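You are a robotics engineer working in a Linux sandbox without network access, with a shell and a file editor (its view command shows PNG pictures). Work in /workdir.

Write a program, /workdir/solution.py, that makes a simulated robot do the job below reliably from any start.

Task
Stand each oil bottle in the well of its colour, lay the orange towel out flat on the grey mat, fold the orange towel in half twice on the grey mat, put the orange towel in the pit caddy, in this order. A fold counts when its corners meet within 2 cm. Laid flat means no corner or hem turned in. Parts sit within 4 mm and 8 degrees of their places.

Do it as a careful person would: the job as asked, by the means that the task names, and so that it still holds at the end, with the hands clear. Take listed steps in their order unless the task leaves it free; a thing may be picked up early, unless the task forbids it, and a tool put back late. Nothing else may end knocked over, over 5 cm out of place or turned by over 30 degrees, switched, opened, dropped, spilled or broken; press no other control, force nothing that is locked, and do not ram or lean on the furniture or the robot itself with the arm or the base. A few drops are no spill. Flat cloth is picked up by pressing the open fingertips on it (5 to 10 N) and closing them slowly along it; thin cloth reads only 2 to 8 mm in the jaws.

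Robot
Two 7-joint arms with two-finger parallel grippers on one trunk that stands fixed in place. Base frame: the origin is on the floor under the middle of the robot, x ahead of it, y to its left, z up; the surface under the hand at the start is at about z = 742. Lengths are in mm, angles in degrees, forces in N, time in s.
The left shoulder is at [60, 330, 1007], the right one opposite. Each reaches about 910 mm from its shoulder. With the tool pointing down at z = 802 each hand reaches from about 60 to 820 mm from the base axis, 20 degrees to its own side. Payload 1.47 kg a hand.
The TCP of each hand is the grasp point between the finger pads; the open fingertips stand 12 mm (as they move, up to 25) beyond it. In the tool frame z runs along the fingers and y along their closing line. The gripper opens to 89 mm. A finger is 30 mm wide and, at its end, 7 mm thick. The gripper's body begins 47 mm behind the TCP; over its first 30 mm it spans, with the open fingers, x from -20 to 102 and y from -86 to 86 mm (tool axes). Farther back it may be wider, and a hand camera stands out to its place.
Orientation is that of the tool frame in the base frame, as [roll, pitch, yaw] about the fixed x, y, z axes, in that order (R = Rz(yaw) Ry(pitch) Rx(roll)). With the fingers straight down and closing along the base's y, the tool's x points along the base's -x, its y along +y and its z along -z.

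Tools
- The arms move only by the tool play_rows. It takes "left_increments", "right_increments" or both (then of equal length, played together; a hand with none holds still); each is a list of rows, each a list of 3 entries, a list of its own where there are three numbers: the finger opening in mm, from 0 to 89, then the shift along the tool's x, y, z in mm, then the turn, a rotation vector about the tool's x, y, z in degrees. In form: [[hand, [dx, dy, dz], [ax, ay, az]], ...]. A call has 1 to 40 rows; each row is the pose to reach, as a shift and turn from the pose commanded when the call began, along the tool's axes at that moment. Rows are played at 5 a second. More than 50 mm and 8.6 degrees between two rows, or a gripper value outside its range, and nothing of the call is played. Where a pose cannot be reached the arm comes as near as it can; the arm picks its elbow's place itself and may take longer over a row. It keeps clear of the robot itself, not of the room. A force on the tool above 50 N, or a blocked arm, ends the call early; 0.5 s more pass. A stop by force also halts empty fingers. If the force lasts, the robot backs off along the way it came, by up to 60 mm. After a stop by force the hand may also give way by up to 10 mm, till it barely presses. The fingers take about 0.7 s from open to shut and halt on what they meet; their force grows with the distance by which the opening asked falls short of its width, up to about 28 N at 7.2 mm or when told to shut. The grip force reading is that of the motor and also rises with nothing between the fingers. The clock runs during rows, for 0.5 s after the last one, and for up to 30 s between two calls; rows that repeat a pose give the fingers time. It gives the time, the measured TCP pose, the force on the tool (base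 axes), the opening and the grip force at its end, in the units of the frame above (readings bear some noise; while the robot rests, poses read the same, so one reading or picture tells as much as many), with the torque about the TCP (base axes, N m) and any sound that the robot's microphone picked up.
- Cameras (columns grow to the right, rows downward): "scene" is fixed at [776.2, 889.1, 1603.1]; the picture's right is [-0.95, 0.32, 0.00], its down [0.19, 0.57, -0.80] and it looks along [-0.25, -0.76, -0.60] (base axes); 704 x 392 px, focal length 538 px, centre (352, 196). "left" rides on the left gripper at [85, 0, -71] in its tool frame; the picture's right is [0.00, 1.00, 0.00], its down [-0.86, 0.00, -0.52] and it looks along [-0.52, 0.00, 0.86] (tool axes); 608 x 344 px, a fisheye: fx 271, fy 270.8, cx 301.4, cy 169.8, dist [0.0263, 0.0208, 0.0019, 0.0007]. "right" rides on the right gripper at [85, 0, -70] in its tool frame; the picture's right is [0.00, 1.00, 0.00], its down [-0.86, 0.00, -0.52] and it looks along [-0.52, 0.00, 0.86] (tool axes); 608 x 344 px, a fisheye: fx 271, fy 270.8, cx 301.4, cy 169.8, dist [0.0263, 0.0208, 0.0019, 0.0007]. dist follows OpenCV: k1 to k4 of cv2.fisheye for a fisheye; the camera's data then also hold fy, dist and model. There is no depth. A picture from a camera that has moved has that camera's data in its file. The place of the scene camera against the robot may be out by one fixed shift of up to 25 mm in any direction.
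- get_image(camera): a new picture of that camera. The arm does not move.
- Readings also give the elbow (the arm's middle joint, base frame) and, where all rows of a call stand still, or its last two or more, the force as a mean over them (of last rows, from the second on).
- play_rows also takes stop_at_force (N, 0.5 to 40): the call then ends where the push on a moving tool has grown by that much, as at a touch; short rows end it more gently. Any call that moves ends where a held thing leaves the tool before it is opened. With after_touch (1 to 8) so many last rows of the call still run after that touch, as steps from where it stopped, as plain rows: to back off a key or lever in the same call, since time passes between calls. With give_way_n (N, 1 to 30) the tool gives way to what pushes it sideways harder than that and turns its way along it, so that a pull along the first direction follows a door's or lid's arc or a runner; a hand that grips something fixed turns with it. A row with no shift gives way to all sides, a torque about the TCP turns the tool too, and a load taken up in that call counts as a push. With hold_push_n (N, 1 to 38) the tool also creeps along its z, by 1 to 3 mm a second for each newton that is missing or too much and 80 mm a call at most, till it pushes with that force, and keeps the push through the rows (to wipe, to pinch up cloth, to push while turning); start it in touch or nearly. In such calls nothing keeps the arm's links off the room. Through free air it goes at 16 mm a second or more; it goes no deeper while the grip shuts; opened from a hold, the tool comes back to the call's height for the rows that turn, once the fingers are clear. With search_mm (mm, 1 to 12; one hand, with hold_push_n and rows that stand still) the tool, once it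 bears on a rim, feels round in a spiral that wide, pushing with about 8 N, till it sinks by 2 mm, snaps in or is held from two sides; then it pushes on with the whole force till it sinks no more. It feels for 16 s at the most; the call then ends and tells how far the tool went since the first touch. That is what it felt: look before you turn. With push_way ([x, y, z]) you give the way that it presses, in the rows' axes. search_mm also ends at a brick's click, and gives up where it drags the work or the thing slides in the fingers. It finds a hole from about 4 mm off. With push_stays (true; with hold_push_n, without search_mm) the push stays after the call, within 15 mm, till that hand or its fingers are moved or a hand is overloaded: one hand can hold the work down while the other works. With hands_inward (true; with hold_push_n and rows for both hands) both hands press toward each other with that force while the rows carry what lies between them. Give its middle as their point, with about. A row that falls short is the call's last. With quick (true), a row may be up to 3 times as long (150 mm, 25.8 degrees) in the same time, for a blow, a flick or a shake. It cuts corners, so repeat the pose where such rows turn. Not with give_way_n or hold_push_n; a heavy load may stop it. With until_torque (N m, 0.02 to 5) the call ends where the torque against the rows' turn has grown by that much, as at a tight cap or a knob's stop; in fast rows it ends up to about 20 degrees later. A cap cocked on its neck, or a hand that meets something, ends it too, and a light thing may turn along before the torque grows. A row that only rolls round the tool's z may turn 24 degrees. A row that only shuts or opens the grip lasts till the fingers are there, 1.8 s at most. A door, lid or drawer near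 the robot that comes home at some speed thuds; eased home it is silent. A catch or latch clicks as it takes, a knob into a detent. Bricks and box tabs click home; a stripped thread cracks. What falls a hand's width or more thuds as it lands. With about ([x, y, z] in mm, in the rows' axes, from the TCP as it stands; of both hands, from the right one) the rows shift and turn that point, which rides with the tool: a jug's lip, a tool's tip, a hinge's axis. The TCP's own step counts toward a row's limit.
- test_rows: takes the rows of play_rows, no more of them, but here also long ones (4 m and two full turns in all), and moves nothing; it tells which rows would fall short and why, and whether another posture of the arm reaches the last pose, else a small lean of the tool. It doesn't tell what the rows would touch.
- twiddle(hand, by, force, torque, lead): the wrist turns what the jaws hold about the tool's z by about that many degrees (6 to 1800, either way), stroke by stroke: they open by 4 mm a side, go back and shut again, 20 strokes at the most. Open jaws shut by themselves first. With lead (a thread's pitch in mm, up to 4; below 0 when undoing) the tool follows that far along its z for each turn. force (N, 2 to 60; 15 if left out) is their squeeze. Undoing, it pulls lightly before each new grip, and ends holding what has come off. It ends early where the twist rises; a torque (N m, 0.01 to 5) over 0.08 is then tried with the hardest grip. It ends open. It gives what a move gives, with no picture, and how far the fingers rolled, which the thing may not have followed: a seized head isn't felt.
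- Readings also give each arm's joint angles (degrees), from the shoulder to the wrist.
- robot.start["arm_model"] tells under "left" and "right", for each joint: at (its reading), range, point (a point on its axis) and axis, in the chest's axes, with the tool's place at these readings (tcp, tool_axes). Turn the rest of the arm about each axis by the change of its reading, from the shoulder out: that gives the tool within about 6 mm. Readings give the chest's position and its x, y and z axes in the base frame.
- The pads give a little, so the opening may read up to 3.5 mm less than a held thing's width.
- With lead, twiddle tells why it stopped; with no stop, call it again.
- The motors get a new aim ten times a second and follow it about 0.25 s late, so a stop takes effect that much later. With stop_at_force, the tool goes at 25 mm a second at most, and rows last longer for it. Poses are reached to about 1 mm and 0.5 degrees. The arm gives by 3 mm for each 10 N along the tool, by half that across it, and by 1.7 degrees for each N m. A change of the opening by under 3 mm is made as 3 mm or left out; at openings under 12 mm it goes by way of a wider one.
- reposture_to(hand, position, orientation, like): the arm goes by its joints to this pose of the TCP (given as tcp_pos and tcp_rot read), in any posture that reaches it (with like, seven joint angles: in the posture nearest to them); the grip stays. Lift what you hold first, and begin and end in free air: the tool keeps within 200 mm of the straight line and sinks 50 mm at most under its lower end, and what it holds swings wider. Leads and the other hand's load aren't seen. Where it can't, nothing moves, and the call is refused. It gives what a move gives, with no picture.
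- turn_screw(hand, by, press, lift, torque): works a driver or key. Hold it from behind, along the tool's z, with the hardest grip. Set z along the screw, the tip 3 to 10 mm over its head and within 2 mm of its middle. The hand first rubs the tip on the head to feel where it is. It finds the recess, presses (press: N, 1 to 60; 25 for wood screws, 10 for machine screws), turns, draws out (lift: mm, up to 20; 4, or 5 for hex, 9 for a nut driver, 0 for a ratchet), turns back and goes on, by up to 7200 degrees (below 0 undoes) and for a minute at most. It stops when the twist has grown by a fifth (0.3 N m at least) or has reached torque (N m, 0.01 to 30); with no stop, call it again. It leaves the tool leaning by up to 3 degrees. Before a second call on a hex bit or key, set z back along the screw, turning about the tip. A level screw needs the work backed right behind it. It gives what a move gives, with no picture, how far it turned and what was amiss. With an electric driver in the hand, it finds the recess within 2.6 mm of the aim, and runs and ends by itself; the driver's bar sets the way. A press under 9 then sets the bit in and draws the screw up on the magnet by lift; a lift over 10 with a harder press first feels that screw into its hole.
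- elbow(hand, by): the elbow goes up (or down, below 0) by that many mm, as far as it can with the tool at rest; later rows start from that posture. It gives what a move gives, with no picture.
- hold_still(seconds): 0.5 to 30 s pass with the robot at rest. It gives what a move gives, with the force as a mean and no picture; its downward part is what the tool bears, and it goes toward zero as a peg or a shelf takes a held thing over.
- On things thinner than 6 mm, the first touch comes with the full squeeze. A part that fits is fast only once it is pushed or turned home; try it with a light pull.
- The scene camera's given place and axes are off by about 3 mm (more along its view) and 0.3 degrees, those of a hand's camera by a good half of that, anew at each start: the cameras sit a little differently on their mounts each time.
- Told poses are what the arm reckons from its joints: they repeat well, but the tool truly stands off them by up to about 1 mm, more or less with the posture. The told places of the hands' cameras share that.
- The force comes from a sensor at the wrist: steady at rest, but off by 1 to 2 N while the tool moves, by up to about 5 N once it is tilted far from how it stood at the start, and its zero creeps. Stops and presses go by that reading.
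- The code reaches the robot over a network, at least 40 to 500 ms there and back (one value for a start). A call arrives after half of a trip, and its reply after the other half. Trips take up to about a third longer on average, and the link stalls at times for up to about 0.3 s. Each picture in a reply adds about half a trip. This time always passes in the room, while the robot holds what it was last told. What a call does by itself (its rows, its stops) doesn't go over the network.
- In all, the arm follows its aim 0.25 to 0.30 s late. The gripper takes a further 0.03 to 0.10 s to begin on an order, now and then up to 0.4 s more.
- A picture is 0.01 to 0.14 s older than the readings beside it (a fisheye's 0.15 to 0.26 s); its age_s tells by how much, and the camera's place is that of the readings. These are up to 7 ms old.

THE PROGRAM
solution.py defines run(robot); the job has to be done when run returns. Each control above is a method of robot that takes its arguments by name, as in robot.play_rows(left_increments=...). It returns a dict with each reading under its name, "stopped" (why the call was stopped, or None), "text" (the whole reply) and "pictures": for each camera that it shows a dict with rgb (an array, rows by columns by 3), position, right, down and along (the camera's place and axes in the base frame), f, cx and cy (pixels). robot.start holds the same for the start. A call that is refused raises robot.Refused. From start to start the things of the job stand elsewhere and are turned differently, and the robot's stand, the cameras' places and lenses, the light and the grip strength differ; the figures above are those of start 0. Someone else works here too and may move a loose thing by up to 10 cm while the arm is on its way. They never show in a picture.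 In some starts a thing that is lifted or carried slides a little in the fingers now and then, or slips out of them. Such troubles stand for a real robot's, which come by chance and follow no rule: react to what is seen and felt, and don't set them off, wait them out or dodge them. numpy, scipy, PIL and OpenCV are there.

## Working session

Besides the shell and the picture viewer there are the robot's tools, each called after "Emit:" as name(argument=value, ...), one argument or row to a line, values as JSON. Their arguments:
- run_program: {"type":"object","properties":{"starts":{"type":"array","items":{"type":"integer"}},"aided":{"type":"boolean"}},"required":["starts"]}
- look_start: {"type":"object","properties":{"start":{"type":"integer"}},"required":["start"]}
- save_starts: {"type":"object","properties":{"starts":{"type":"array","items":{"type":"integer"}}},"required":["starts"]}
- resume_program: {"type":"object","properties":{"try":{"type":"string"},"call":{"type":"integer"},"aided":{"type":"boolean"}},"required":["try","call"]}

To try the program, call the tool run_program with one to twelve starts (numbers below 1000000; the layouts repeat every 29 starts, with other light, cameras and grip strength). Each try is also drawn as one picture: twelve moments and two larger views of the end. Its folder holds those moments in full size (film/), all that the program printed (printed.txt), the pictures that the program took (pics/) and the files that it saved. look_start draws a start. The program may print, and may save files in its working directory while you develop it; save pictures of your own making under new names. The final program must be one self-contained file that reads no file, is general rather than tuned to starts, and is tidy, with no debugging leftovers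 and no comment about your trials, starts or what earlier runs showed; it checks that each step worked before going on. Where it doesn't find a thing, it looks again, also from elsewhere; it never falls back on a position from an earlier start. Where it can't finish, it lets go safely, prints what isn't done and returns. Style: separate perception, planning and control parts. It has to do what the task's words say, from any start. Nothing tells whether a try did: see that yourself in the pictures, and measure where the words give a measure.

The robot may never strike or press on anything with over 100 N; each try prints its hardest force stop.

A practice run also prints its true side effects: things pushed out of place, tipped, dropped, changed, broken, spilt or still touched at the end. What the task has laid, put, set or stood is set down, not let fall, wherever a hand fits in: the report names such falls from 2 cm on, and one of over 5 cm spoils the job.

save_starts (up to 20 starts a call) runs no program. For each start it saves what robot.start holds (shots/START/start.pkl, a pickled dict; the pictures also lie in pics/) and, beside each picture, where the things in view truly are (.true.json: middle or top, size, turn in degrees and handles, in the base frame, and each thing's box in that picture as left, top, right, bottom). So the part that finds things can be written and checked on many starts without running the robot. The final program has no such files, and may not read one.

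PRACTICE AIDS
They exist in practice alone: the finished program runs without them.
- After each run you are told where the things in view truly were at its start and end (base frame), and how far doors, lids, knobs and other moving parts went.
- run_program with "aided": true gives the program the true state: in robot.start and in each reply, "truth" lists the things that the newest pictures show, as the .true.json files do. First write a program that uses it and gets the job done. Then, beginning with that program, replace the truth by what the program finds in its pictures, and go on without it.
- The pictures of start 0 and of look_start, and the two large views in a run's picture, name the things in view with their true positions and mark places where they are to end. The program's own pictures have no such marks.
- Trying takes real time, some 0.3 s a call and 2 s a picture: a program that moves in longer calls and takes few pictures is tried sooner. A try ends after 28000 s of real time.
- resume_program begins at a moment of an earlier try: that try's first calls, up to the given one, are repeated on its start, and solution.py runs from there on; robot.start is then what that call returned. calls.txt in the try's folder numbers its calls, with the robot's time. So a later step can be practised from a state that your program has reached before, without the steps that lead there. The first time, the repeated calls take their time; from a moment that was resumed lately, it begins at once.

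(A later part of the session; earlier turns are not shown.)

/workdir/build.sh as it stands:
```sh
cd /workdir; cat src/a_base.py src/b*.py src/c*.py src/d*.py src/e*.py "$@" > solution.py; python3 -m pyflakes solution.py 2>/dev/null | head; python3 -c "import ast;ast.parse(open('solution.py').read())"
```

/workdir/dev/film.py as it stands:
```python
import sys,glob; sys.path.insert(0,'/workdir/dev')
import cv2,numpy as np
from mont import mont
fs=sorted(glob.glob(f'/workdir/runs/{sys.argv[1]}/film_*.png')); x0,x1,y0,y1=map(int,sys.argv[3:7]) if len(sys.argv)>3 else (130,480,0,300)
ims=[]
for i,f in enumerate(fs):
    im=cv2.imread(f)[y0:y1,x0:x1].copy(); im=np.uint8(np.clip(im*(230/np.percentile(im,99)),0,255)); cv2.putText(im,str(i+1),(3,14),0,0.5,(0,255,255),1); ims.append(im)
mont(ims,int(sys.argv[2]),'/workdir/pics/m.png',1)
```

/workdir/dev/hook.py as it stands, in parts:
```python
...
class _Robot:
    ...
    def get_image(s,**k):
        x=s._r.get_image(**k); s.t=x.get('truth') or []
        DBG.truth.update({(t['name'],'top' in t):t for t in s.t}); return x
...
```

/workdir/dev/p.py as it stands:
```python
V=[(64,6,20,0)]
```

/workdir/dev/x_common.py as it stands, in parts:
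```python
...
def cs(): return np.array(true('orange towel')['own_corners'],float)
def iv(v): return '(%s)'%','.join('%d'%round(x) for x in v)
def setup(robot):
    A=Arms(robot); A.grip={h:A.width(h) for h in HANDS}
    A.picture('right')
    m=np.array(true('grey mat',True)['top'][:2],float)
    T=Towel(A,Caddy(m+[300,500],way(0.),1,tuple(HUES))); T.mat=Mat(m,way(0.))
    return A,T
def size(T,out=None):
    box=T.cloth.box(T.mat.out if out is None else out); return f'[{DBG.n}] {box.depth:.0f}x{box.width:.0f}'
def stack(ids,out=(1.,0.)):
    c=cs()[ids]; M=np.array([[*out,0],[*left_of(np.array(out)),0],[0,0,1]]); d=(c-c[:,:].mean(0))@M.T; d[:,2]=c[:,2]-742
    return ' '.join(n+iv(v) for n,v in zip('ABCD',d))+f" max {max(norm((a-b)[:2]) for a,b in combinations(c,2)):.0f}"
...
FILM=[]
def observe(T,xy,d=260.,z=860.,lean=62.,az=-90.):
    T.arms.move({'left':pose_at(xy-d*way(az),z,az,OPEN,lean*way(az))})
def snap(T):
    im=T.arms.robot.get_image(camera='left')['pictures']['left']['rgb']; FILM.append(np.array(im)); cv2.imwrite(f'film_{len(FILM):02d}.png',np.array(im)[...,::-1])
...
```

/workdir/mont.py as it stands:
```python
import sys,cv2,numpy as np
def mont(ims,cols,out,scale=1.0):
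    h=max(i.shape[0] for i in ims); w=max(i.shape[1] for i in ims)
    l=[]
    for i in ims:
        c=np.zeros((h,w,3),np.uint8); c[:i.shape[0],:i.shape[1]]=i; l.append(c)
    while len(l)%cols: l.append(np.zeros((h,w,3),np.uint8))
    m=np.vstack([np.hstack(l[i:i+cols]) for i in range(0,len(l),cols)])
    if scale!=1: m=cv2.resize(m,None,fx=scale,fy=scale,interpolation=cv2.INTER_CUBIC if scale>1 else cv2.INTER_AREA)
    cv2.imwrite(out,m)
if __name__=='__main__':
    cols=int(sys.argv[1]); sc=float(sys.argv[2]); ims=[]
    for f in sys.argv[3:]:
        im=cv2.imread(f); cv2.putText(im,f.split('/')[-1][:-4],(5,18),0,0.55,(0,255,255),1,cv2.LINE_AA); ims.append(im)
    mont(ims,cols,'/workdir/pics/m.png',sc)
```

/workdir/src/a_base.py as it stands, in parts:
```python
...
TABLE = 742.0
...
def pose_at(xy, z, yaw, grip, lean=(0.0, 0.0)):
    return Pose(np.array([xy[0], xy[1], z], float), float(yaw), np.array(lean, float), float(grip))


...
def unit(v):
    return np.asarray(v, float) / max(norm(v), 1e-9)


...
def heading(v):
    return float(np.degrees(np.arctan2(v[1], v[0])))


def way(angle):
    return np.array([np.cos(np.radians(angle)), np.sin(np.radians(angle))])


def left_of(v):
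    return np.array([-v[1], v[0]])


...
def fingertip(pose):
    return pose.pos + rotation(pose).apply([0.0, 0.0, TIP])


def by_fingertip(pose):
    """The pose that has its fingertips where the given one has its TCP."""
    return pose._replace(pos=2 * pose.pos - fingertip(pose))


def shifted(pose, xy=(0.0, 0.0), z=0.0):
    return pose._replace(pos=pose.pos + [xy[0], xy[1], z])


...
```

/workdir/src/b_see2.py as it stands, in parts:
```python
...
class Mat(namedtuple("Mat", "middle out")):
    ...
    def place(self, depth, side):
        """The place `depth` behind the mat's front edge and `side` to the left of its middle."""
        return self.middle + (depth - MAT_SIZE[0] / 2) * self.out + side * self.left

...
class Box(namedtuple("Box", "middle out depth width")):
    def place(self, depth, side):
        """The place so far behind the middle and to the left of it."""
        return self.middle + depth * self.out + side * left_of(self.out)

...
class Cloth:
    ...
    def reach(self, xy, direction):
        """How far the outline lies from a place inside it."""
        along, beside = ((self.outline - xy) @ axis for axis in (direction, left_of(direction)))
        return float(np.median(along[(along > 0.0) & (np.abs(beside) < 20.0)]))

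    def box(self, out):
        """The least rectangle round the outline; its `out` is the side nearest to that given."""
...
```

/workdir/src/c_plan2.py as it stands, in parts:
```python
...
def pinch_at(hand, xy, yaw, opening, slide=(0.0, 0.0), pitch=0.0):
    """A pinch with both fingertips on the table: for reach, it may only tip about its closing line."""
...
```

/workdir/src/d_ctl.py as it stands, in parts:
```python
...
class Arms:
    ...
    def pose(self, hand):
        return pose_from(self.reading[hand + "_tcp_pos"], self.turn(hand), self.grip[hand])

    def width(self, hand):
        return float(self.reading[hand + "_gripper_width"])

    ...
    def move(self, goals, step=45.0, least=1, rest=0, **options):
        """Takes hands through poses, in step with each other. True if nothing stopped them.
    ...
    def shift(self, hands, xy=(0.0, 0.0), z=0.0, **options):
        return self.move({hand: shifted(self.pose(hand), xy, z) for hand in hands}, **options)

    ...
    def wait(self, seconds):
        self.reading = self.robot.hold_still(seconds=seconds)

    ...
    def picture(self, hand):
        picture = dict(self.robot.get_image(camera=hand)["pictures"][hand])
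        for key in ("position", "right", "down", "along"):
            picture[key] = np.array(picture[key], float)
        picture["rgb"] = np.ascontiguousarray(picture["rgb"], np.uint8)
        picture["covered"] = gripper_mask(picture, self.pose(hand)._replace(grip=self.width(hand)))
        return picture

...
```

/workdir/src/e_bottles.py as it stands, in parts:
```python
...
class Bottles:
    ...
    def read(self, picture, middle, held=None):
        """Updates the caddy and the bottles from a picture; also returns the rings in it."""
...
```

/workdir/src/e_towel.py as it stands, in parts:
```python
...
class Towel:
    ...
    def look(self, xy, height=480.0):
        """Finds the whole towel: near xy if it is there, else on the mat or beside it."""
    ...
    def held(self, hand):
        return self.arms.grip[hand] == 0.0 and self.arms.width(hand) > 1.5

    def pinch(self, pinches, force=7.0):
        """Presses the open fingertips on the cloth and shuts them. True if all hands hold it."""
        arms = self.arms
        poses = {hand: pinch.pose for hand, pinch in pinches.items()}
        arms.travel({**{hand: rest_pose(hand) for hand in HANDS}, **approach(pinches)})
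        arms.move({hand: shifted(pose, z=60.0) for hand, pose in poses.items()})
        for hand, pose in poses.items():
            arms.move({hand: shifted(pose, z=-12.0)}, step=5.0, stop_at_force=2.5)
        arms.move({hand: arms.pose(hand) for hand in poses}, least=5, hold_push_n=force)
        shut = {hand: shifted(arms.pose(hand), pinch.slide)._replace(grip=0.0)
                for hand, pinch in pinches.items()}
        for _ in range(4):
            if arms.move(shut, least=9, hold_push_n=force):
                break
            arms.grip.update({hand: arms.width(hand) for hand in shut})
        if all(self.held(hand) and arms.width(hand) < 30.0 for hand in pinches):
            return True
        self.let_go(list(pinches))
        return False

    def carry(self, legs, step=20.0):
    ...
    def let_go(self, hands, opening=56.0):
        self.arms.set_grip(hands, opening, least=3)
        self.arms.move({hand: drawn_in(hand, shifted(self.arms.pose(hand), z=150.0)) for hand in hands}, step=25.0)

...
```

View /workdir/pics/m.png

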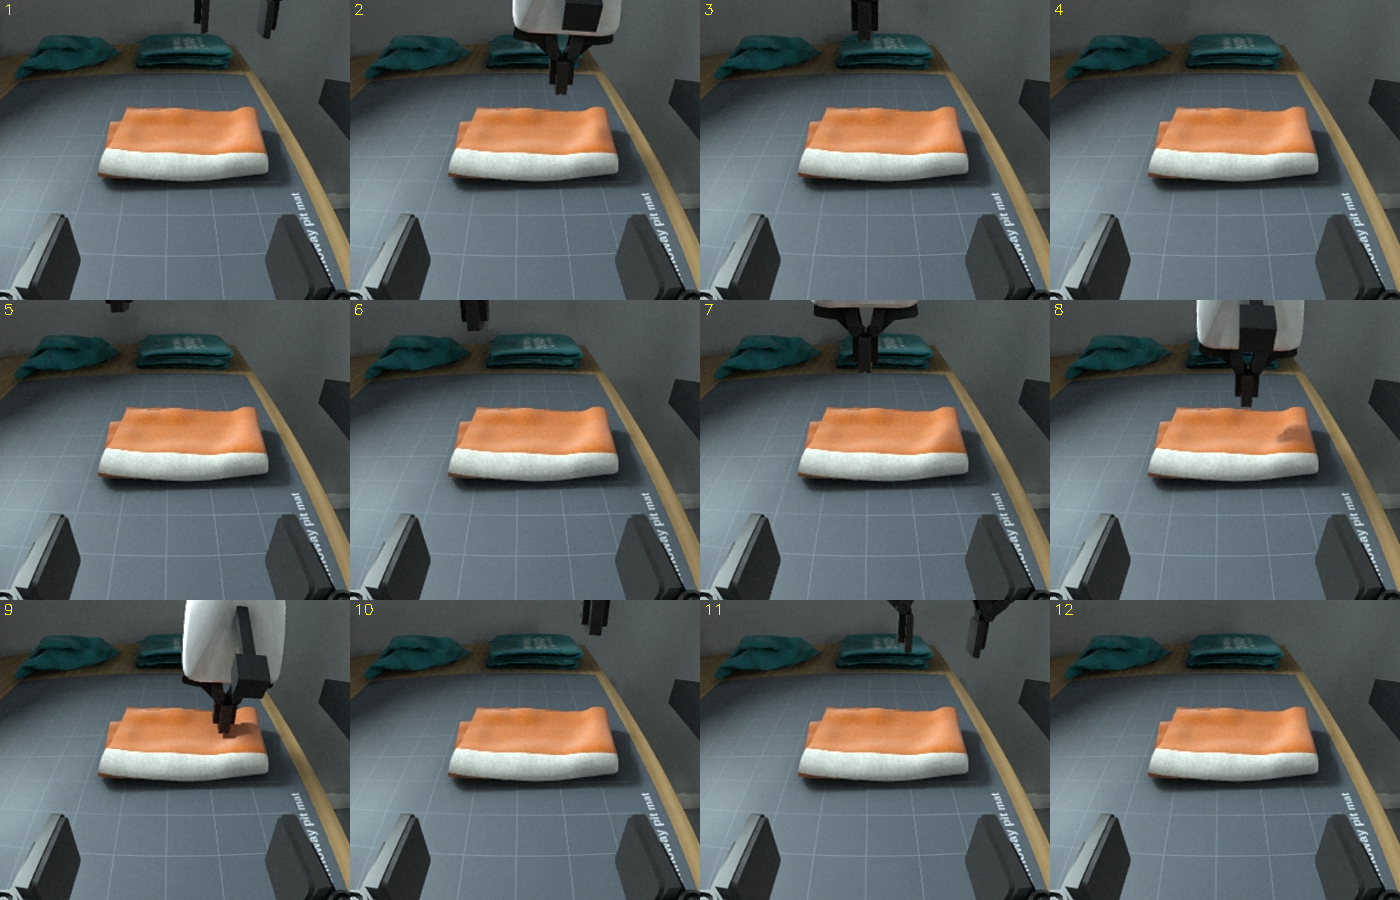

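```bash
cd /workdir; sed -n 4,16p runs/048_start11/log.txt | cut -c1-260; echo; grep -n "hold_push" runs/046_start11/log.txt | cut -c1-250
```

```text
   . 365.1 play l14 [519.6, 400.3, 1079.7] F[-0.1, 0.0, 0.3] w88.8/0.1 q[0, -2, -8, 101, -1, 82, -8] e[98, 337, 1301] r14 [455.5, -194.1, 916.0] F[-0.1, 0.1, -0.5] w65.6/0.0 q[-3, -7, 21, 133, 3, 54, -71] e[74, -311, 1303]   
   . 366.1 play r2 [454.6, -194.5, 827.9] F[0.3, -0.2, -0.5] w65.6/0.1 q[-3, 4, 22, 139, -2, 38, -67] e[128, -314, 1296]   
   . 369.2 play r15 [455.4, -194.8, 776.3] F[0.4, 0.0, 1.7] w62.7/0.8 q[-1, 12, 20, 140, -9, 29, -62] e[168, -315, 1283] {'stop_at_force': 2.5} stopped in row 13 (right hand): the force on the tool changed by as much as was asked;  now lies on the row's line, 
   . 371.4 play r5 [459.0, -194.6, 763.0] F[2.5, 0.4, 8.4] w65.6/3.7 q[-1, 14, 19, 139, -10, 27, -61] e[181, -315, 1277] {'hold_push_n': 20}  
   . 375.4 play r9 [457.1, -194.0, 766.4] F[-4.8, -0.4, 19.2] w40.8/22.0 q[-1, 14, 19, 140, -10, 28, -62] e[178, -315, 1280] {'hold_push_n': 20}  
   . 378.7 play r3 [457.6, -193.3, 771.3] F[-0.3, 0.9, 2.8] w56.8/0.8 q[-1, 13, 20, 140, -9, 28, -62] e[173, -315, 1282]   
   . 380.7 play r6 [455.9, -194.3, 907.5] F[0.1, 0.1, -0.8] w55.7/0.0 q[-2, -6, 21, 134, 2, 52, -71] e[79, -312, 1303]   
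   !! off right [-1.7, -1.0, -13.8] 0.4 stretch 378 roll 69
   . 385.9 play l23 [518.4, 32.5, 849.8] F[0.8, 0.7, 0.4] w88.8/0.1 q[3, 32, 6, 120, 91, 74, -152] e[260, 313, 1227]   
   . 386.9 hold {'seconds': 0.5}  
   . 389.0 play r7 [476.1, -195.6, 841.9] F[-0.1, 0.0, -0.5] w0.0/22.7 q[-3, 5, 21, 134, -2, 41, -68] e[136, -315, 1293]   
   . 391.3 play r8 [525.9, -196.3, 901.8] F[0.0, -0.2, -0.6] w0.0/22.6 q[-3, 8, 20, 120, -4, 53, -69] e[148, -317, 1291]   
   . 393.6 play r8 [571.2, -199.0, 966.9] F[0.0, -0.3, -0.6] w0.0/22.6 q[-3, 12, 19, 103, -4, 66, -71] e[168, -318, 1284]   

7:   . 371.2 play r5 [460.2, -193.3, 764.9] F[1.0, -1.4, 13.6] w65.9/5.6 q[-1, 14, 19, 139, -10, 27, -61] e[180, -315, 1279] {'hold_push_n': 20}  
8:   . 376.9 play r9 [460.7, -191.6, 776.4] F[-6.6, -0.4, 32.9] w16.8/27.6 q[-1, 12, 20, 140, -9, 27, -61] e[170, -315, 1283] {'hold_push_n': 20}  
22:   . 395.4 play r3 [455.9, -190.5, 784.5] F[2.3, -0.5, 4.8] w14.7/22.2 q[-1, 10, 20, 140, -8, 30, -62] e[161, -313, 1286] {'hold_push_n': 4.0}  
23:   . 398.6 play r8 [453.7, -191.2, 778.8] F[-0.7, 0.3, 1.3] w64.0/0.1 q[-1, 11, 20, 140, -8, 29, -62] e[164, -314, 1284] {'hold_push_n': 4.0}  
30:   . 413.3 play r5 [447.0, -189.7, 775.7] F[3.1, -1.2, 8.8] w51.2/2.7 q[4, 10, 16, 142, -7, 27, -59] e[160, -309, 1285] {'hold_push_n': 15}  
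31:   . 416.5 play r9 [447.5, -188.7, 780.0] F[1.4, 0.0, 14.9] w13.6/23.4 q[4, 10, 16, 142, -7, 28, -59] e[157, -309, 1288] {'hold_push_n': 15}  
45:   . 434.6 play r3 [440.8, -188.4, 782.7] F[0.6, -0.9, 3.2] w12.5/20.0 q[3, 9, 16, 142, -4, 29, -62] e[153, -309, 1289] {'hold_push_n': 4.0}  
46:   . 437.4 play r8 [440.6, -188.3, 779.0] F[-0.7, 0.5, 1.2] w50.4/0.1 q[3, 9, 16, 142, -5, 29, -61] e[155, -310, 1287] {'hold_push_n': 4.0}  
53:   . 452.6 play r5 [444.9, -193.7, 769.9] F[2.3, -0.5, 5.7] w51.5/2.8 q[6, 11, 13, 142, -6, 27, -55] e[164, -307, 1285] {'hold_push_n': 15}  
54:   . 455.0 play r9 [460.0, -195.9, 769.3] F[-5.3, 0.2, 15.6] w32.8/21.2 q[5, 13, 13, 139, -6, 28, -56] e[174, -308, 1281] {'hold_push_n': 15}  
66:   . 478.0 play r5 [471.3, -198.3, 776.3] F[0.7, -1.0, 6.9] w64.8/3.6 q[6, 13, 11, 138, -6, 29, -58] e[173, -307, 1280] {'hold_push_n': 10}  
67:   . 482.6 play r9 [473.0, -197.2, 778.9] F[0.8, -0.8, 11.4] w17.6/22.6 q[6, 13, 11, 137, -5, 30, -59] e[173, -307, 1280] {'hold_push_n': 10}  
80:   . 500.4 play r3 [467.2, -196.0, 782.9] F[0.9, 0.4, 3.6] w16.3/18.9 q[6, 12, 12, 138, -5, 30, -58] e[168, -308, 1284] {'hold_push_n': 4.0}  
81:   . 504.0 play r8 [465.8, -196.4, 777.1] F[-1.0, 0.0, 1.3] w64.0/0.4 q[6, 12, 12, 138, -6, 30, -58] e[172, -307, 1282] {'hold_push_n': 4.0}  
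```

```bash
cd /workdir; python - <<'E'
s=open('src/e_towel.py').read()
old=s[s.index("        for _ in range(4):\n            if arms.move(shut"):s.index("        if all(self.held(hand) and arms.width(hand) < 30.0")]
new='''        for _ in range(4):
            if not arms.move(shut, least=9, hold_push_n=force):
                arms.grip.update({hand: arms.width(hand) for hand in shut})
            elif max(map(arms.width, shut)) > 25.0:
                force = max(force / 2, 3.0)
                shut = {hand: shifted(arms.pose(hand), z=1.0)._replace(grip=0.0) for hand in shut}
            else:
                break
'''
open('src/e_towel.py','w').write(s.replace(old,new))
E
sh build.sh dev/x_common.py dev/p.py dev/e48.py dev/hook.py
```

```text
(no output)
```

Emit:
resume_program(
  try="044_start11",
  call=199,
  aided=true,
)

```text
start 11: the program ran to its end; ended at 417 s after 39 calls; force stops 0; side effects: none; picture: runs/049_start11/film.png
truly, at the start (base frame, mm): pit caddy middle [742.0, 153.0, 760.0], turned -91.0 degrees; green capped oil middle [689.0, 98.0, 791.0], turned -91.0 degrees; yellow capped oil middle [691.0, 210.0, 791.0], turned -91.0 degrees; red capped oil middle [740.0, 125.0, 791.0], turned -91.0 degrees; blue capped oil middle [690.0, 154.0, 791.0], turned -91.0 degrees; purple capped oil middle [741.0, 181.0, 791.0], turned -91.0 degrees; orange towel middle [460.0, 227.0, 763.0], its own corners [[470.0, 221.0, 743.0], [546.0, 291.0, 763.0], [486.0, 316.0, 791.0], [509.0, 102.0, 743.0]], 26% lying open; grey mat top [615.0, -205.0, 741.0], turned 90.0 degrees; pit caddy top [762.0, 152.0, 744.0], turned 89.0 degrees; brown spares carton right bottom flap middle [650.0, 515.0, 744.0], turned to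 -0.0 degrees (shut 90.0, open 0.0); brown spares carton back bottom flap middle [646.0, 545.0, 751.0], turned to 0.0 degrees (shut 90.0, open 0.0)
truly, at the end (base frame, mm): pit caddy middle [742.0, 153.0, 760.0], turned -91.0 degrees; green capped oil middle [629.0, 226.0, 791.0], turned -91.0 degrees; yellow capped oil middle [628.0, 191.0, 791.0], turned -91.0 degrees; red capped oil middle [628.0, 155.0, 791.0], turned -166.0 degrees; blue capped oil middle [627.0, 119.0, 791.0], turned -91.0 degrees; purple capped oil middle [627.0, 84.0, 791.0], turned -91.0 degrees; orange towel middle [510.0, -190.0, 756.0], its own corners [[573.0, -262.0, 751.0], [589.0, -265.0, 755.0], [581.0, -261.0, 764.0], [581.0, -226.0, 744.0]], 26% lying open; grey mat top [615.0, -205.0, 741.0], turned 90.0 degrees; pit caddy top [762.0, 152.0, 744.0], turned 89.0 degrees; brown spares carton right bottom flap middle [650.0, 515.0, 744.0], turned to -0.0 degrees (shut 90.0, open 0.0); brown spares carton back bottom flap middle [646.0, 545.0, 751.0], turned to 0.0 degrees (shut 90.0, open 0.0); folded club t-shirt middle [495.0, -555.0, 771.0], turned -89.0 degrees; folded club t-shirt middle [505.0, -551.0, 750.0], turned -91.0 degrees; red tape gun middle [774.0, 352.0, 769.0], turned 10.0 degrees
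truly, parts that move: brown spares carton right bottom flap turns from 90 (shut) to 0 (open) degrees: -0 at the start, -0 to -0 on the way, -0 at the end; brown spares carton back bottom flap turns from 90 (shut) to 0 (open) degrees: 0 at the start, 0 to 0 on the way, 0 at the end; brown spares carton right wall turns from 90 (shut) to 0 (open) degrees: 2 at the start, 2 to 2 on the way, 2 at the end; brown spares carton back wall turns from 90 (shut) to 0 (open) degrees: 178 at the start, 178 to 178 on the way, 178 at the end
[2] 211x121 A(18,9,2) B(-7,-7,11) C(-5,-8,17) D(-7,5,21) max 30
(64, 6, 20, 0) w17.3 z12 w16.0 hang (38,75,78,97) [4] 186x122 A(0,28,2) B(-8,-8,9) C(8,-12,13) D(0,-8,22) max 40
```

```bash
cd /workdir; python dev/film.py 049_start11 4; grep -n "hold_push" runs/049_start11/log.txt | cut -c1-120
```

```text
7:   . 371.0 play r5 [461.5, -194.2, 766.0] F[3.1, 0.1, 12.2] w65.6/4.7 q[-1, 14, 19, 140, -11, 26, -60] e[179, -315, 12
8:   . 375.8 play r9 [461.2, -192.6, 771.4] F[-0.8, 0.9, 20.5] w35.2/20.0 q[-1, 13, 19, 140, -10, 27, -61] e[173, -314, 
9:   . 378.2 play r9 [458.9, -192.6, 778.8] F[0.6, 2.1, 10.1] w17.3/27.0 q[-1, 12, 20, 140, -9, 28, -62] e[167, -315, 12
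23:   . 405.1 play r3 [453.6, -191.5, 784.0] F[1.5, -0.6, 4.3] w15.7/23.2 q[-1, 10, 20, 140, -7, 30, -62] e[161, -314, 1
24:   . 408.5 play r8 [451.5, -192.2, 778.7] F[-0.3, 0.0, 1.4] w64.3/0.3 q[-1, 11, 20, 140, -8, 30, -62] e[165, -314, 12
```

View /workdir/pics/m.png

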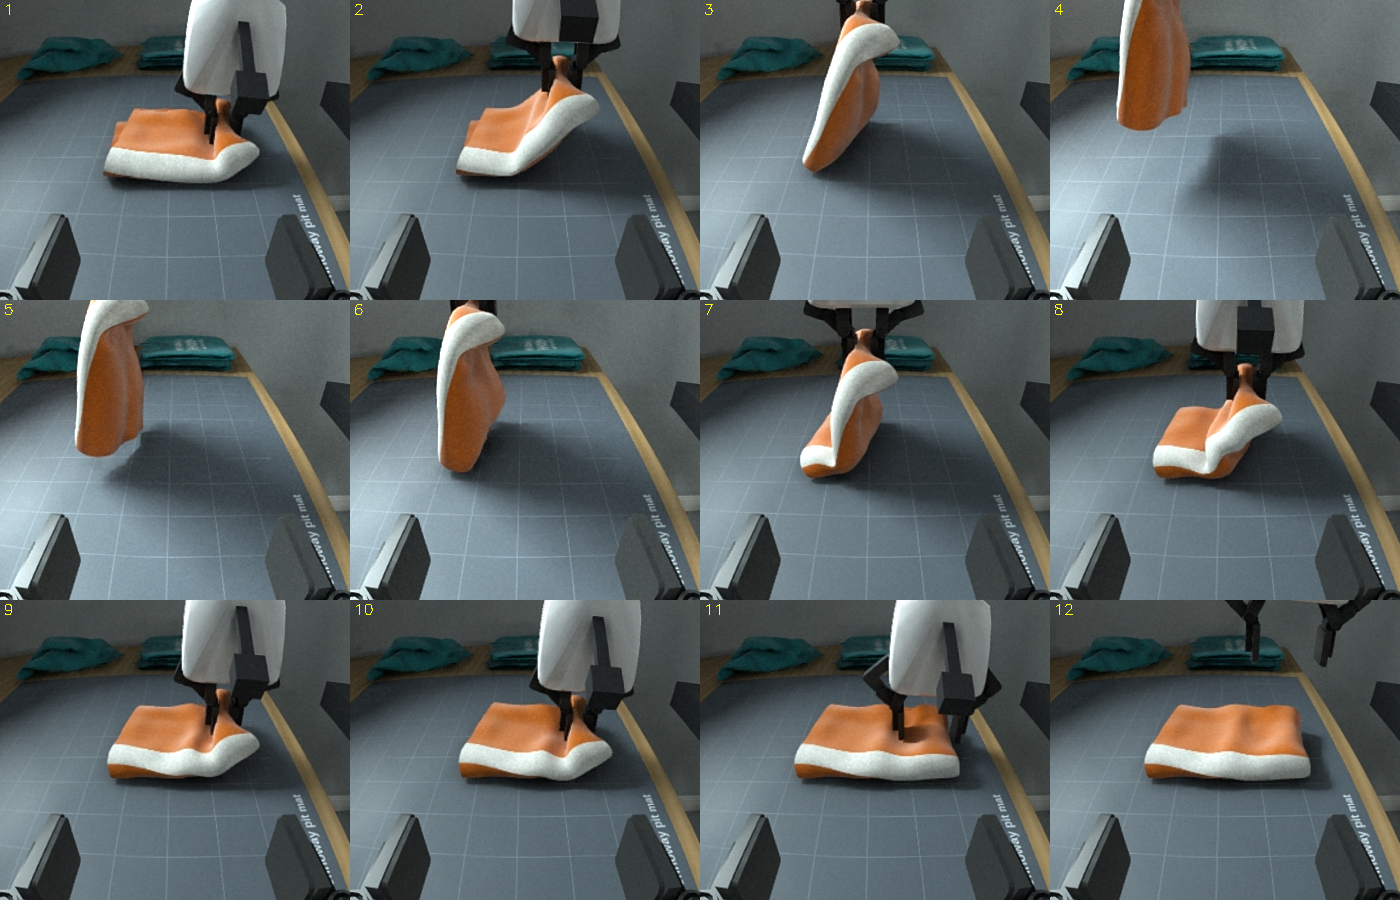

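```bash
cd /workdir; cat > dev/e50.py <<'E'
def carry(T,op,gap,force,slide,side,back=4.,film=False):
    A=T.arms; cl=T.cloth; box=cl.box(T.mat.out); out=-box.out
    c=cs(); far=(c[:,:2]@box.out).min()          # shortest layer
    xy=box.place(0.,side); xy=xy+(far-xy@box.out)*box.out+(gap+op/2)*out; yaw=heading(box.out)+90
    p=pinch_at('right',xy,yaw,op,slide*out)
    if not T.pinch({'right':p},force): raise Slipped
    p1=A.pose('right'); print('w%.1f z%.0f'%(A.width('right'),fingertip(p1)[2]-742),end=' ')
    go=filmed if film else (lambda T,l,s:T.carry(l,s))
    if film: observe(T,box.middle,d=230.,z=850.,lean=80.); A.wait(.5); snap(T)
    x0=fingertip(p1)[:2]
    def at(s,z,l=0.): return {'right':by_fingertip(pose_at(x0+s*out,TABLE+z,yaw,0.,l*out+p.pose.lean))}
    go(T,[at(20,75),at(70,135),at(115,200)],15.); A.wait(1.)
    A.picture('right'); print('w%.1f'%A.width('right'),'hang',iv(cs()[IDS,2]-742),end=' ')
    go(T,[at(115,165),at(110,145),at(70,100),at(35,58),at(0,25),at(-8,fingertip(p1)[2]-742+3)],12.)
    if back:
        A.move({'right':A.pose('right')},least=3,hold_push_n=back)
        A.move({'right':shifted(A.pose('right'),-slide*out)._replace(grip=op)},least=8,hold_push_n=back)
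    else: A.move({'right':shifted(A.pose('right'),-slide*out)._replace(grip=op)},least=6)
    if film: snap(T)
    A.shift(['right'],z=100.,step=15.,rest=2)
    if film: snap(T)
    return box.middle
def run(robot):
    global IDS
    A,T=setup(robot)
    T.look(cs()[:,:2].mean(0)-[95,-60],330.)
    IDS=np.argsort(cs()[:,2]); print(size(T),stack(IDS))
    for v in V:
        print(v,end=' ')
        try: xy=carry(T,*v)
        except Slipped: print('slip'); T.let_go(['right']); xy=T.cloth.middle
        T.look(xy,330.); print(size(T),stack(IDS))
E
echo "V=[(50,5,18,16,-25,4.,True),(50,5,18,16,0)]" > dev/p.py; sh build.sh dev/x_common.py dev/p.py dev/e50.py dev/hook.py
```

```text
(no output)
```

Emit:
resume_program(
  try="044_start11",
  call=199,
  aided=true,
)

```text
start 11: the program ran to its end; ended at 448 s after 59 calls; force stops 0; side effects: none; picture: runs/050_start11/film.png
truly, at the start (base frame, mm): pit caddy middle [742.0, 153.0, 760.0], turned -91.0 degrees; green capped oil middle [689.0, 98.0, 791.0], turned -91.0 degrees; yellow capped oil middle [691.0, 210.0, 791.0], turned -91.0 degrees; red capped oil middle [740.0, 125.0, 791.0], turned -91.0 degrees; blue capped oil middle [690.0, 154.0, 791.0], turned -91.0 degrees; purple capped oil middle [741.0, 181.0, 791.0], turned -91.0 degrees; orange towel middle [460.0, 227.0, 763.0], its own corners [[470.0, 221.0, 743.0], [546.0, 291.0, 763.0], [486.0, 316.0, 791.0], [509.0, 102.0, 743.0]], 26% lying open; grey mat top [615.0, -205.0, 741.0], turned 90.0 degrees; pit caddy top [762.0, 152.0, 744.0], turned 89.0 degrees; brown spares carton right bottom flap middle [650.0, 515.0, 744.0], turned to -0.0 degrees (shut 90.0, open 0.0); brown spares carton back bottom flap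 middle [646.0, 545.0, 751.0], turned to 0.0 degrees (shut 90.0, open 0.0)
truly, at the end (base frame, mm): pit caddy middle [742.0, 153.0, 760.0], turned -91.0 degrees; green capped oil middle [629.0, 226.0, 791.0], turned -91.0 degrees; yellow capped oil middle [628.0, 191.0, 791.0], turned -91.0 degrees; red capped oil middle [628.0, 155.0, 791.0], turned -166.0 degrees; blue capped oil middle [627.0, 119.0, 791.0], turned -91.0 degrees; purple capped oil middle [627.0, 84.0, 791.0], turned -91.0 degrees; orange towel middle [486.0, -184.0, 767.0], its own corners [[417.0, -230.0, 744.0], [439.0, -234.0, 744.0], [460.0, -226.0, 744.0], [432.0, -99.0, 753.0]], 17% lying open; grey mat top [615.0, -205.0, 741.0], turned 90.0 degrees; pit caddy top [762.0, 152.0, 744.0], turned 89.0 degrees; brown spares carton right bottom flap middle [650.0, 515.0, 744.0], turned to -0.0 degrees (shut 90.0, open 0.0); brown spares carton back bottom flap middle [646.0, 545.0, 751.0], turned to 0.0 degrees (shut 90.0, open 0.0); brown spares carton right wall middle [732.0, 515.0, 744.0], turned to 2.0 degrees (shut 90.0, open 0.0); brown spares carton back wall middle [732.0, 545.0, 751.0], turned to 178.0 degrees (shut 90.0, open 0.0); red tape gun middle [774.0, 352.0, 769.0], turned 10.0 degrees; folded club t-shirt middle [495.0, -555.0, 771.0], turned -89.0 degrees; folded club t-shirt middle [505.0, -551.0, 750.0], turned -91.0 degrees
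truly, parts that move: brown spares carton right bottom flap turns from 90 (shut) to 0 (open) degrees: -0 at the start, -0 to -0 on the way, -0 at the end; brown spares carton back bottom flap turns from 90 (shut) to 0 (open) degrees: 0 at the start, 0 to 0 on the way, 0 at the end; brown spares carton right wall turns from 90 (shut) to 0 (open) degrees: 2 at the start, 2 to 2 on the way, 2 at the end; brown spares carton back wall turns from 90 (shut) to 0 (open) degrees: 178 at the start, 178 to 178 on the way, 178 at the end
[2] 211x121 A(18,9,2) B(-7,-7,11) C(-5,-8,17) D(-7,5,21) max 30
(50, 5, 18, 16, -25, 4.0, True) w16.0 z12 w14.1 hang (67,179,186,199) [4] 181x172 A(-71,121,2) B(24,-36,2) C(27,-46,7) D(19,-39,14) max 194
(50, 5, 18, 16, 0) w15.2 z15 w14.4 hang (99,73,78,87) [6] 118x167 A(-5,98,11) B(-20,-33,2) C(2,-37,2) D(23,-29,2) max 135
```

```bash
cd /workdir; python dev/film.py 050_start11 4; grep -n "hold_push" runs/050_start11/log.txt | cut -c1-120
```

```text
7:   . 371.3 play r5 [571.6, -223.9, 775.1] F[-1.2, -1.2, 15.8] w50.9/4.0 q[-12, 28, 24, 116, -19, 38, -63] e[243, -346,
8:   . 374.3 play r9 [560.6, -223.1, 779.0] F[6.0, -0.1, 17.2] w16.0/25.9 q[-12, 26, 25, 120, -19, 36, -62] e[232, -344,
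23:   . 401.2 play r3 [570.0, -223.5, 782.9] F[-0.1, -0.4, 2.4] w14.4/20.0 q[-13, 28, 26, 116, -18, 40, -63] e[239, -348
24:   . 403.4 play r8 [585.2, -224.1, 777.8] F[-0.5, -0.2, -0.1] w49.6/0.4 q[-12, 31, 25, 112, -19, 41, -63] e[250, -348
31:   . 421.5 play r5 [489.7, -173.6, 779.5] F[0.6, -0.9, 12.8] w51.2/4.9 q[0, 17, 20, 132, -11, 32, -65] e[191, -312, 1
32:   . 423.9 play r9 [479.2, -173.0, 782.3] F[6.7, -0.6, 18.6] w15.2/27.7 q[0, 14, 20, 135, -10, 30, -64] e[181, -312, 
45:   . 439.9 play r3 [488.0, -171.4, 797.5] F[-2.4, 0.9, 7.8] w14.4/25.6 q[0, 14, 20, 131, -8, 35, -66] e[180, -312, 12
46:   . 442.1 play r8 [503.9, -171.7, 797.7] F[0.0, -0.3, 2.7] w50.9/0.6 q[0, 16, 20, 128, -9, 36, -67] e[191, -312, 127
```

View /workdir/pics/m.png

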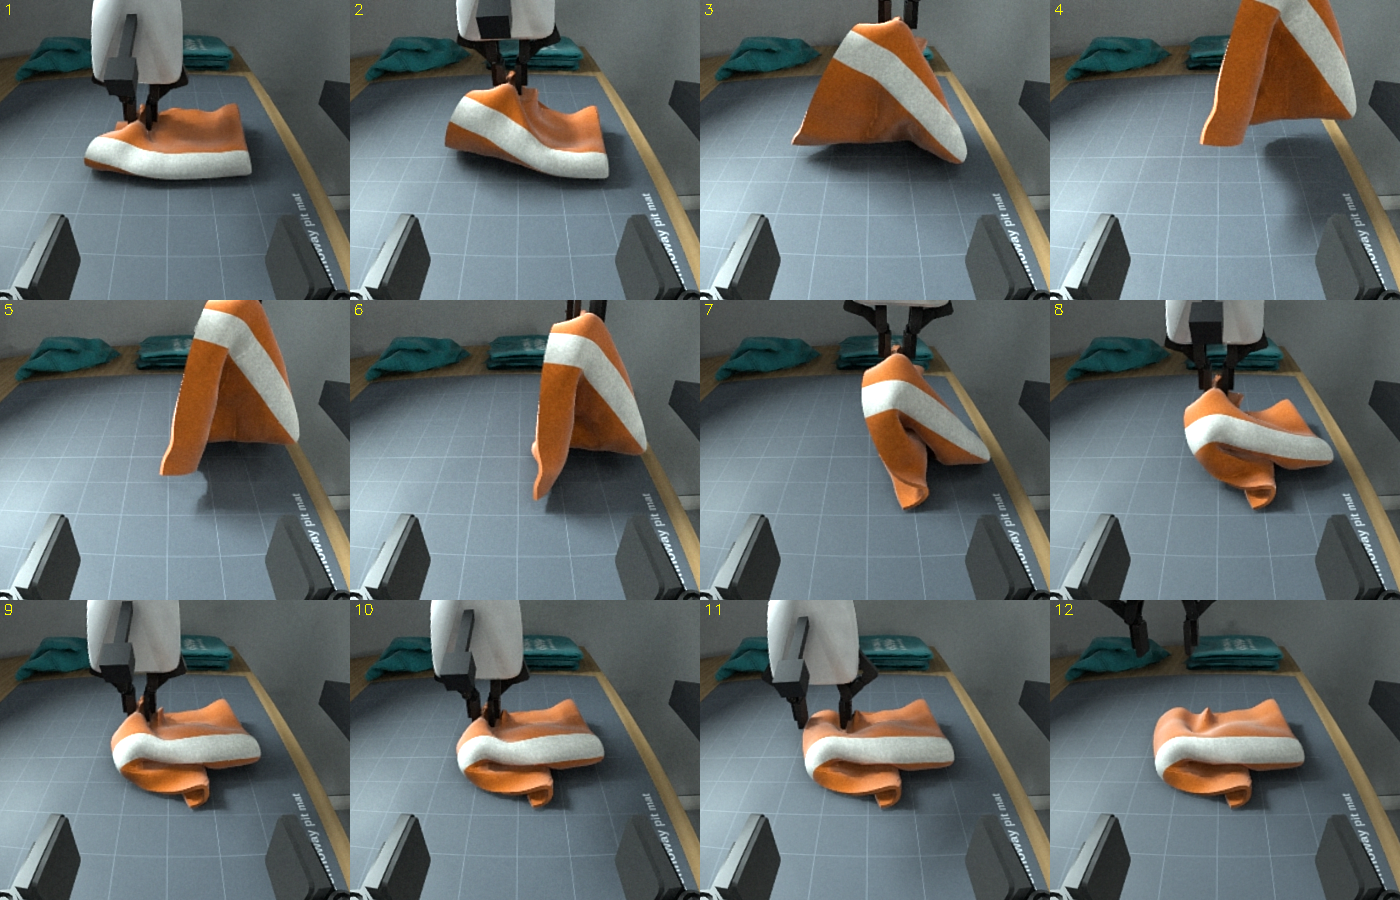

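```bash
cd /workdir; cat >> dev/x_common.py <<'E'
def snap(T,cam='left'):
    im=T.arms.robot.get_image(camera=cam)['pictures'][cam]['rgb']; FILM.append(np.array(im)); cv2.imwrite(f'film_{len(FILM):02d}.png',np.array(im)[...,::-1])
E
cat > dev/e51.py <<'E'
def carry(T,op,gap,force,slide,tilt,side,back=4.):
    A=T.arms; cl=T.cloth; box=cl.box(T.mat.out); out=box.out
    end=box.place(0.,side); end=end-cl.reach(end,-out)*out
    xy=end+(gap+op/2)*out; yaw=heading(out)-90
    pose=by_fingertip(pose_at(xy,TABLE,yaw,op,tilt*out))
    A.move({'right':[shifted(pose,z=150.),shifted(pose,z=45.)]})
    A.move({'right':shifted(pose,z=-12.)},step=5.,stop_at_force=2.5)
    A.move({'right':A.pose('right')},least=10,hold_push_n=force,push_stays=True); snap(T,'right')
    print('z%.0f'%(fingertip(A.pose('right'))[2]-742),'M',np.round(A.reading['right_moment'],2),end=' ')
    p0=A.pose('right')
    A.move({'right':shifted(p0,.5*slide*out)._replace(grip=op/2+8)},least=5,hold_push_n=force); snap(T,'right')
    A.move({'right':shifted(A.pose('right'),.5*slide*out)._replace(grip=0.)},least=5,hold_push_n=force*.6); snap(T,'right')
    p1=A.pose('right'); print('w%.1f z%.0f'%(A.width('right'),fingertip(p1)[2]-742),end=' ')
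    x0=fingertip(p1)[:2]
    def at(s,z,l=0.): return {'right':by_fingertip(pose_at(x0+s*out,TABLE+z,yaw,0.,(tilt+l)*out))}
    T.carry([at(20,75),at(70,135),at(115,230)],15.); A.wait(1.); snap(T,'right')
    A.picture('right'); print('w%.1f'%A.width('right'),'hang',iv(cs()[IDS,2]-742),end=' ')
    T.carry([at(135,190),at(110,160),at(70,110),at(35,62),at(0,25),at(-20,fingertip(p1)[2]-742+3)],12.)
    A.wait(.5); snap(T,'right')
    A.move({'right':shifted(A.pose('right'),-slide*out)._replace(grip=op)},least=6)
    A.shift(['right'],z=50.,step=15.,rest=2); snap(T,'right')
    A.shift(['right'],z=50.)
    return box.middle
def run(robot):
    global IDS
    A,T=setup(robot)
    T.look(cs()[:,:2].mean(0)-[95,-60],330.)
    IDS=np.argsort(cs()[:,2]); print(size(T),stack(IDS))
    for v in V:
        print(v,end=' ')
        try: xy=carry(T,*v)
        except Slipped: print('slip'); T.let_go(['right']); xy=T.cloth.middle
        T.look(xy,330.); print(size(T),stack(IDS))
E
echo "V=[(50,-6,14,14,14,-25),(40,-5,12,10,20,-25)]" > dev/p.py; sh build.sh dev/x_common.py dev/p.py dev/e51.py dev/hook.py
```

```text
(no output)
```

Emit:
resume_program(
  try="044_start14",
  call=193,
  aided=true,
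)

```text
start 14: the program ran to its end; ended at 514 s after 59 calls; force stops 0; side effects: none; picture: runs/051_start14/film.png
truly, at the start (base frame, mm): pit caddy middle [647.0, 188.0, 761.0], turned 9.0 degrees; green capped oil middle [710.0, 145.0, 793.0], turned 9.0 degrees; yellow capped oil middle [600.0, 128.0, 793.0], turned 9.0 degrees; red capped oil middle [675.0, 190.0, 793.0], turned 9.0 degrees; blue capped oil middle [655.0, 136.0, 793.0], turned 9.0 degrees; purple capped oil middle [619.0, 181.0, 793.0], turned 9.0 degrees; orange towel middle [390.0, 329.0, 763.0], its own corners [[399.0, 315.0, 743.0], [466.0, 399.0, 754.0], [402.0, 430.0, 783.0], [462.0, 247.0, 743.0]], 26% lying open; grey mat top [565.0, -105.0, 741.0], turned 90.0 degrees; pit caddy top [644.0, 207.0, 745.0], turned -171.0 degrees
truly, at the end (base frame, mm): pit caddy middle [647.0, 188.0, 761.0], turned 9.0 degrees; green capped oil middle [595.0, 65.0, 793.0], turned 9.0 degrees; yellow capped oil middle [630.0, 70.0, 793.0], turned 9.0 degrees; red capped oil middle [664.0, 75.0, 793.0], turned 18.0 degrees; blue capped oil middle [700.0, 81.0, 793.0], turned 9.0 degrees; purple capped oil middle [734.0, 86.0, 793.0], turned 32.0 degrees; orange towel middle [432.0, -179.0, 756.0], its own corners [[512.0, -238.0, 746.0], [522.0, -238.0, 754.0], [505.0, -245.0, 750.0], [479.0, -258.0, 752.0]], 26% lying open; grey mat top [565.0, -105.0, 741.0], turned 90.0 degrees; pit caddy top [644.0, 207.0, 745.0], turned -171.0 degrees; folded club t-shirt middle [445.0, -455.0, 771.0], turned -89.0 degrees; folded club t-shirt middle [455.0, -450.0, 750.0], turned -91.0 degrees; red tape gun middle [724.0, 452.0, 769.0], turned 10.0 degrees; brown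 spares carton right bottom flap middle [599.0, 615.0, 744.0], turned to -0.0 degrees (shut 90.0, open 0.0); brown spares carton back bottom flap middle [595.0, 645.0, 751.0], turned to 0.0 degrees (shut 90.0, open 0.0); brown spares carton right wall middle [682.0, 615.0, 744.0], turned to 2.0 degrees (shut 90.0, open 0.0); brown spares carton back wall middle [682.0, 645.0, 751.0], turned to 178.0 degrees (shut 90.0, open 0.0)
truly, parts that move: brown spares carton right bottom flap turns from 90 (shut) to 0 (open) degrees: -0 at the start, -0 to -0 on the way, -0 at the end; brown spares carton back bottom flap turns from 90 (shut) to 0 (open) degrees: 0 at the start, 0 to 0 on the way, 0 at the end; brown spares carton right wall turns from 90 (shut) to 0 (open) degrees: 2 at the start, 2 to 2 on the way, 2 at the end; brown spares carton back wall turns from 90 (shut) to 0 (open) degrees: 178 at the start, 178 to 178 on the way, 178 at the end
[2] 196x118 A(7,4,4) B(-11,-12,10) C(1,2,14) D(2,5,21) max 24
(50, -6, 14, 14, 14, -25) z4 M [-0.01  0.29 -0.01] w11.5 z9 w10.7 hang (51,89,76,87) [4] 195x118 A(2,10,4) B(-21,-13,8) C(5,-1,8) D(13,4,15) max 38
(40, -5, 12, 10, 20, -25) z5 M [-0.01  0.09  0.01] w12.0 z9 w9.2 hang (41,83,68,82) [6] 198x123 A(8,7,4) B(-26,-13,10) C(0,0,8) D(18,7,12) max 47
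```

```bash
cd /workdir; python dev/film.py 051_start14 3 90 520 60 344
```

```text
(no output)
```

View /workdir/pics/m.png

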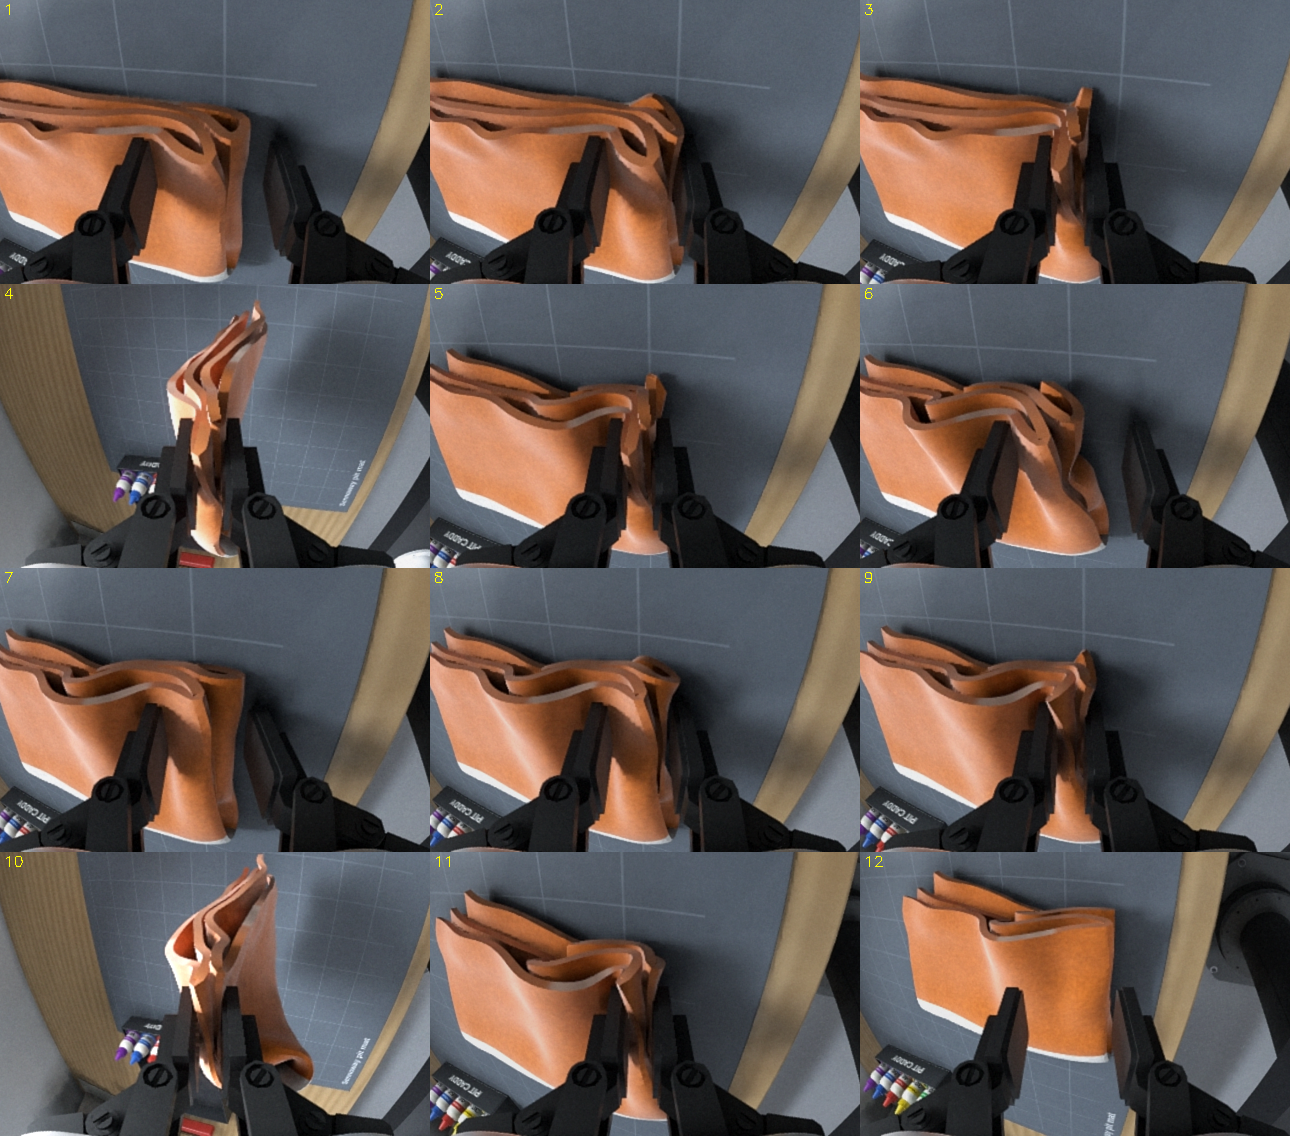

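```bash
cd /workdir; cat > dev/e52.py <<'E'
def carry(T,op,gap,force,slide,tilt,ang,side):
    """ang: 0 = closing along x at the far edge, 45 = diagonal, 90 = at the right edge"""
    A=T.arms; cl=T.cloth; box=cl.box(T.mat.out)
    out=-way(heading(box.out)-ang)          # into the packet
    c=cs()[:,:2]; m=c.mean(0); end=m+((c-m)@out).min()*out+side*left_of(-out)
    xy=end+(gap+op/2)*out; yaw=heading(out)+90
    pose=by_fingertip(pose_at(xy,TABLE,yaw,op,tilt*out))
    A.move({'right':[shifted(pose,z=150.),shifted(pose,z=45.)]})
    A.move({'right':shifted(pose,z=-12.)},step=5.,stop_at_force=2.5)
    A.move({'right':A.pose('right')},least=10,hold_push_n=force,push_stays=True); snap(T,'right')
    print('z%.0f'%(fingertip(A.pose('right'))[2]-742),'M',np.round(A.reading['right_moment'],2),end=' ')
    p0=A.pose('right')
    A.move({'right':shifted(p0,.5*slide*out)._replace(grip=op/2+8)},least=5,hold_push_n=force); snap(T,'right')
    A.move({'right':shifted(A.pose('right'),.5*slide*out)._replace(grip=0.)},least=5,hold_push_n=force*.6); snap(T,'right')
    p1=A.pose('right'); print('w%.1f z%.0f'%(A.width('right'),fingertip(p1)[2]-742),end=' ')
    x0=fingertip(p1)[:2]; d=unit(box.middle-x0)
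    def at(s,z,l=0.): return {'right':by_fingertip(pose_at(x0+s*d,TABLE+z,yaw,0.,(tilt+l)*out))}
    T.carry([at(20,75),at(70,145),at(135,260)],15.); A.wait(1.); snap(T,'right')
    A.picture('right'); print('w%.1f'%A.width('right'),'hang',iv(cs()[IDS,2]-742),end=' ')
    T.carry([at(160,215),at(125,175),at(80,115),at(35,62),at(0,25),at(-20,fingertip(p1)[2]-742+3)],12.)
    A.wait(.5); snap(T,'right')
    A.move({'right':shifted(A.pose('right'),-slide*out)._replace(grip=op)},least=6)
    A.shift(['right'],z=50.,step=15.,rest=2); snap(T,'right')
    A.shift(['right'],z=50.)
    return box.middle
def run(robot):
    global IDS
    A,T=setup(robot)
    T.look(cs()[:,:2].mean(0)-[95,-60],330.)
    IDS=np.argsort(cs()[:,2]); print(size(T),stack(IDS))
    for v in V:
        print(v,end=' ')
        try: xy=carry(T,*v)
        except Slipped: print('slip'); T.let_go(['right']); xy=T.cloth.middle
        T.look(xy,330.); print(size(T),stack(IDS))
E
echo "V=[(52,-4,14,18,14,45,0),(52,-4,14,18,14,0,22)]" > dev/p.py; sh build.sh dev/x_common.py dev/p.py dev/e52.py dev/hook.py
```

```text
(no output)
```

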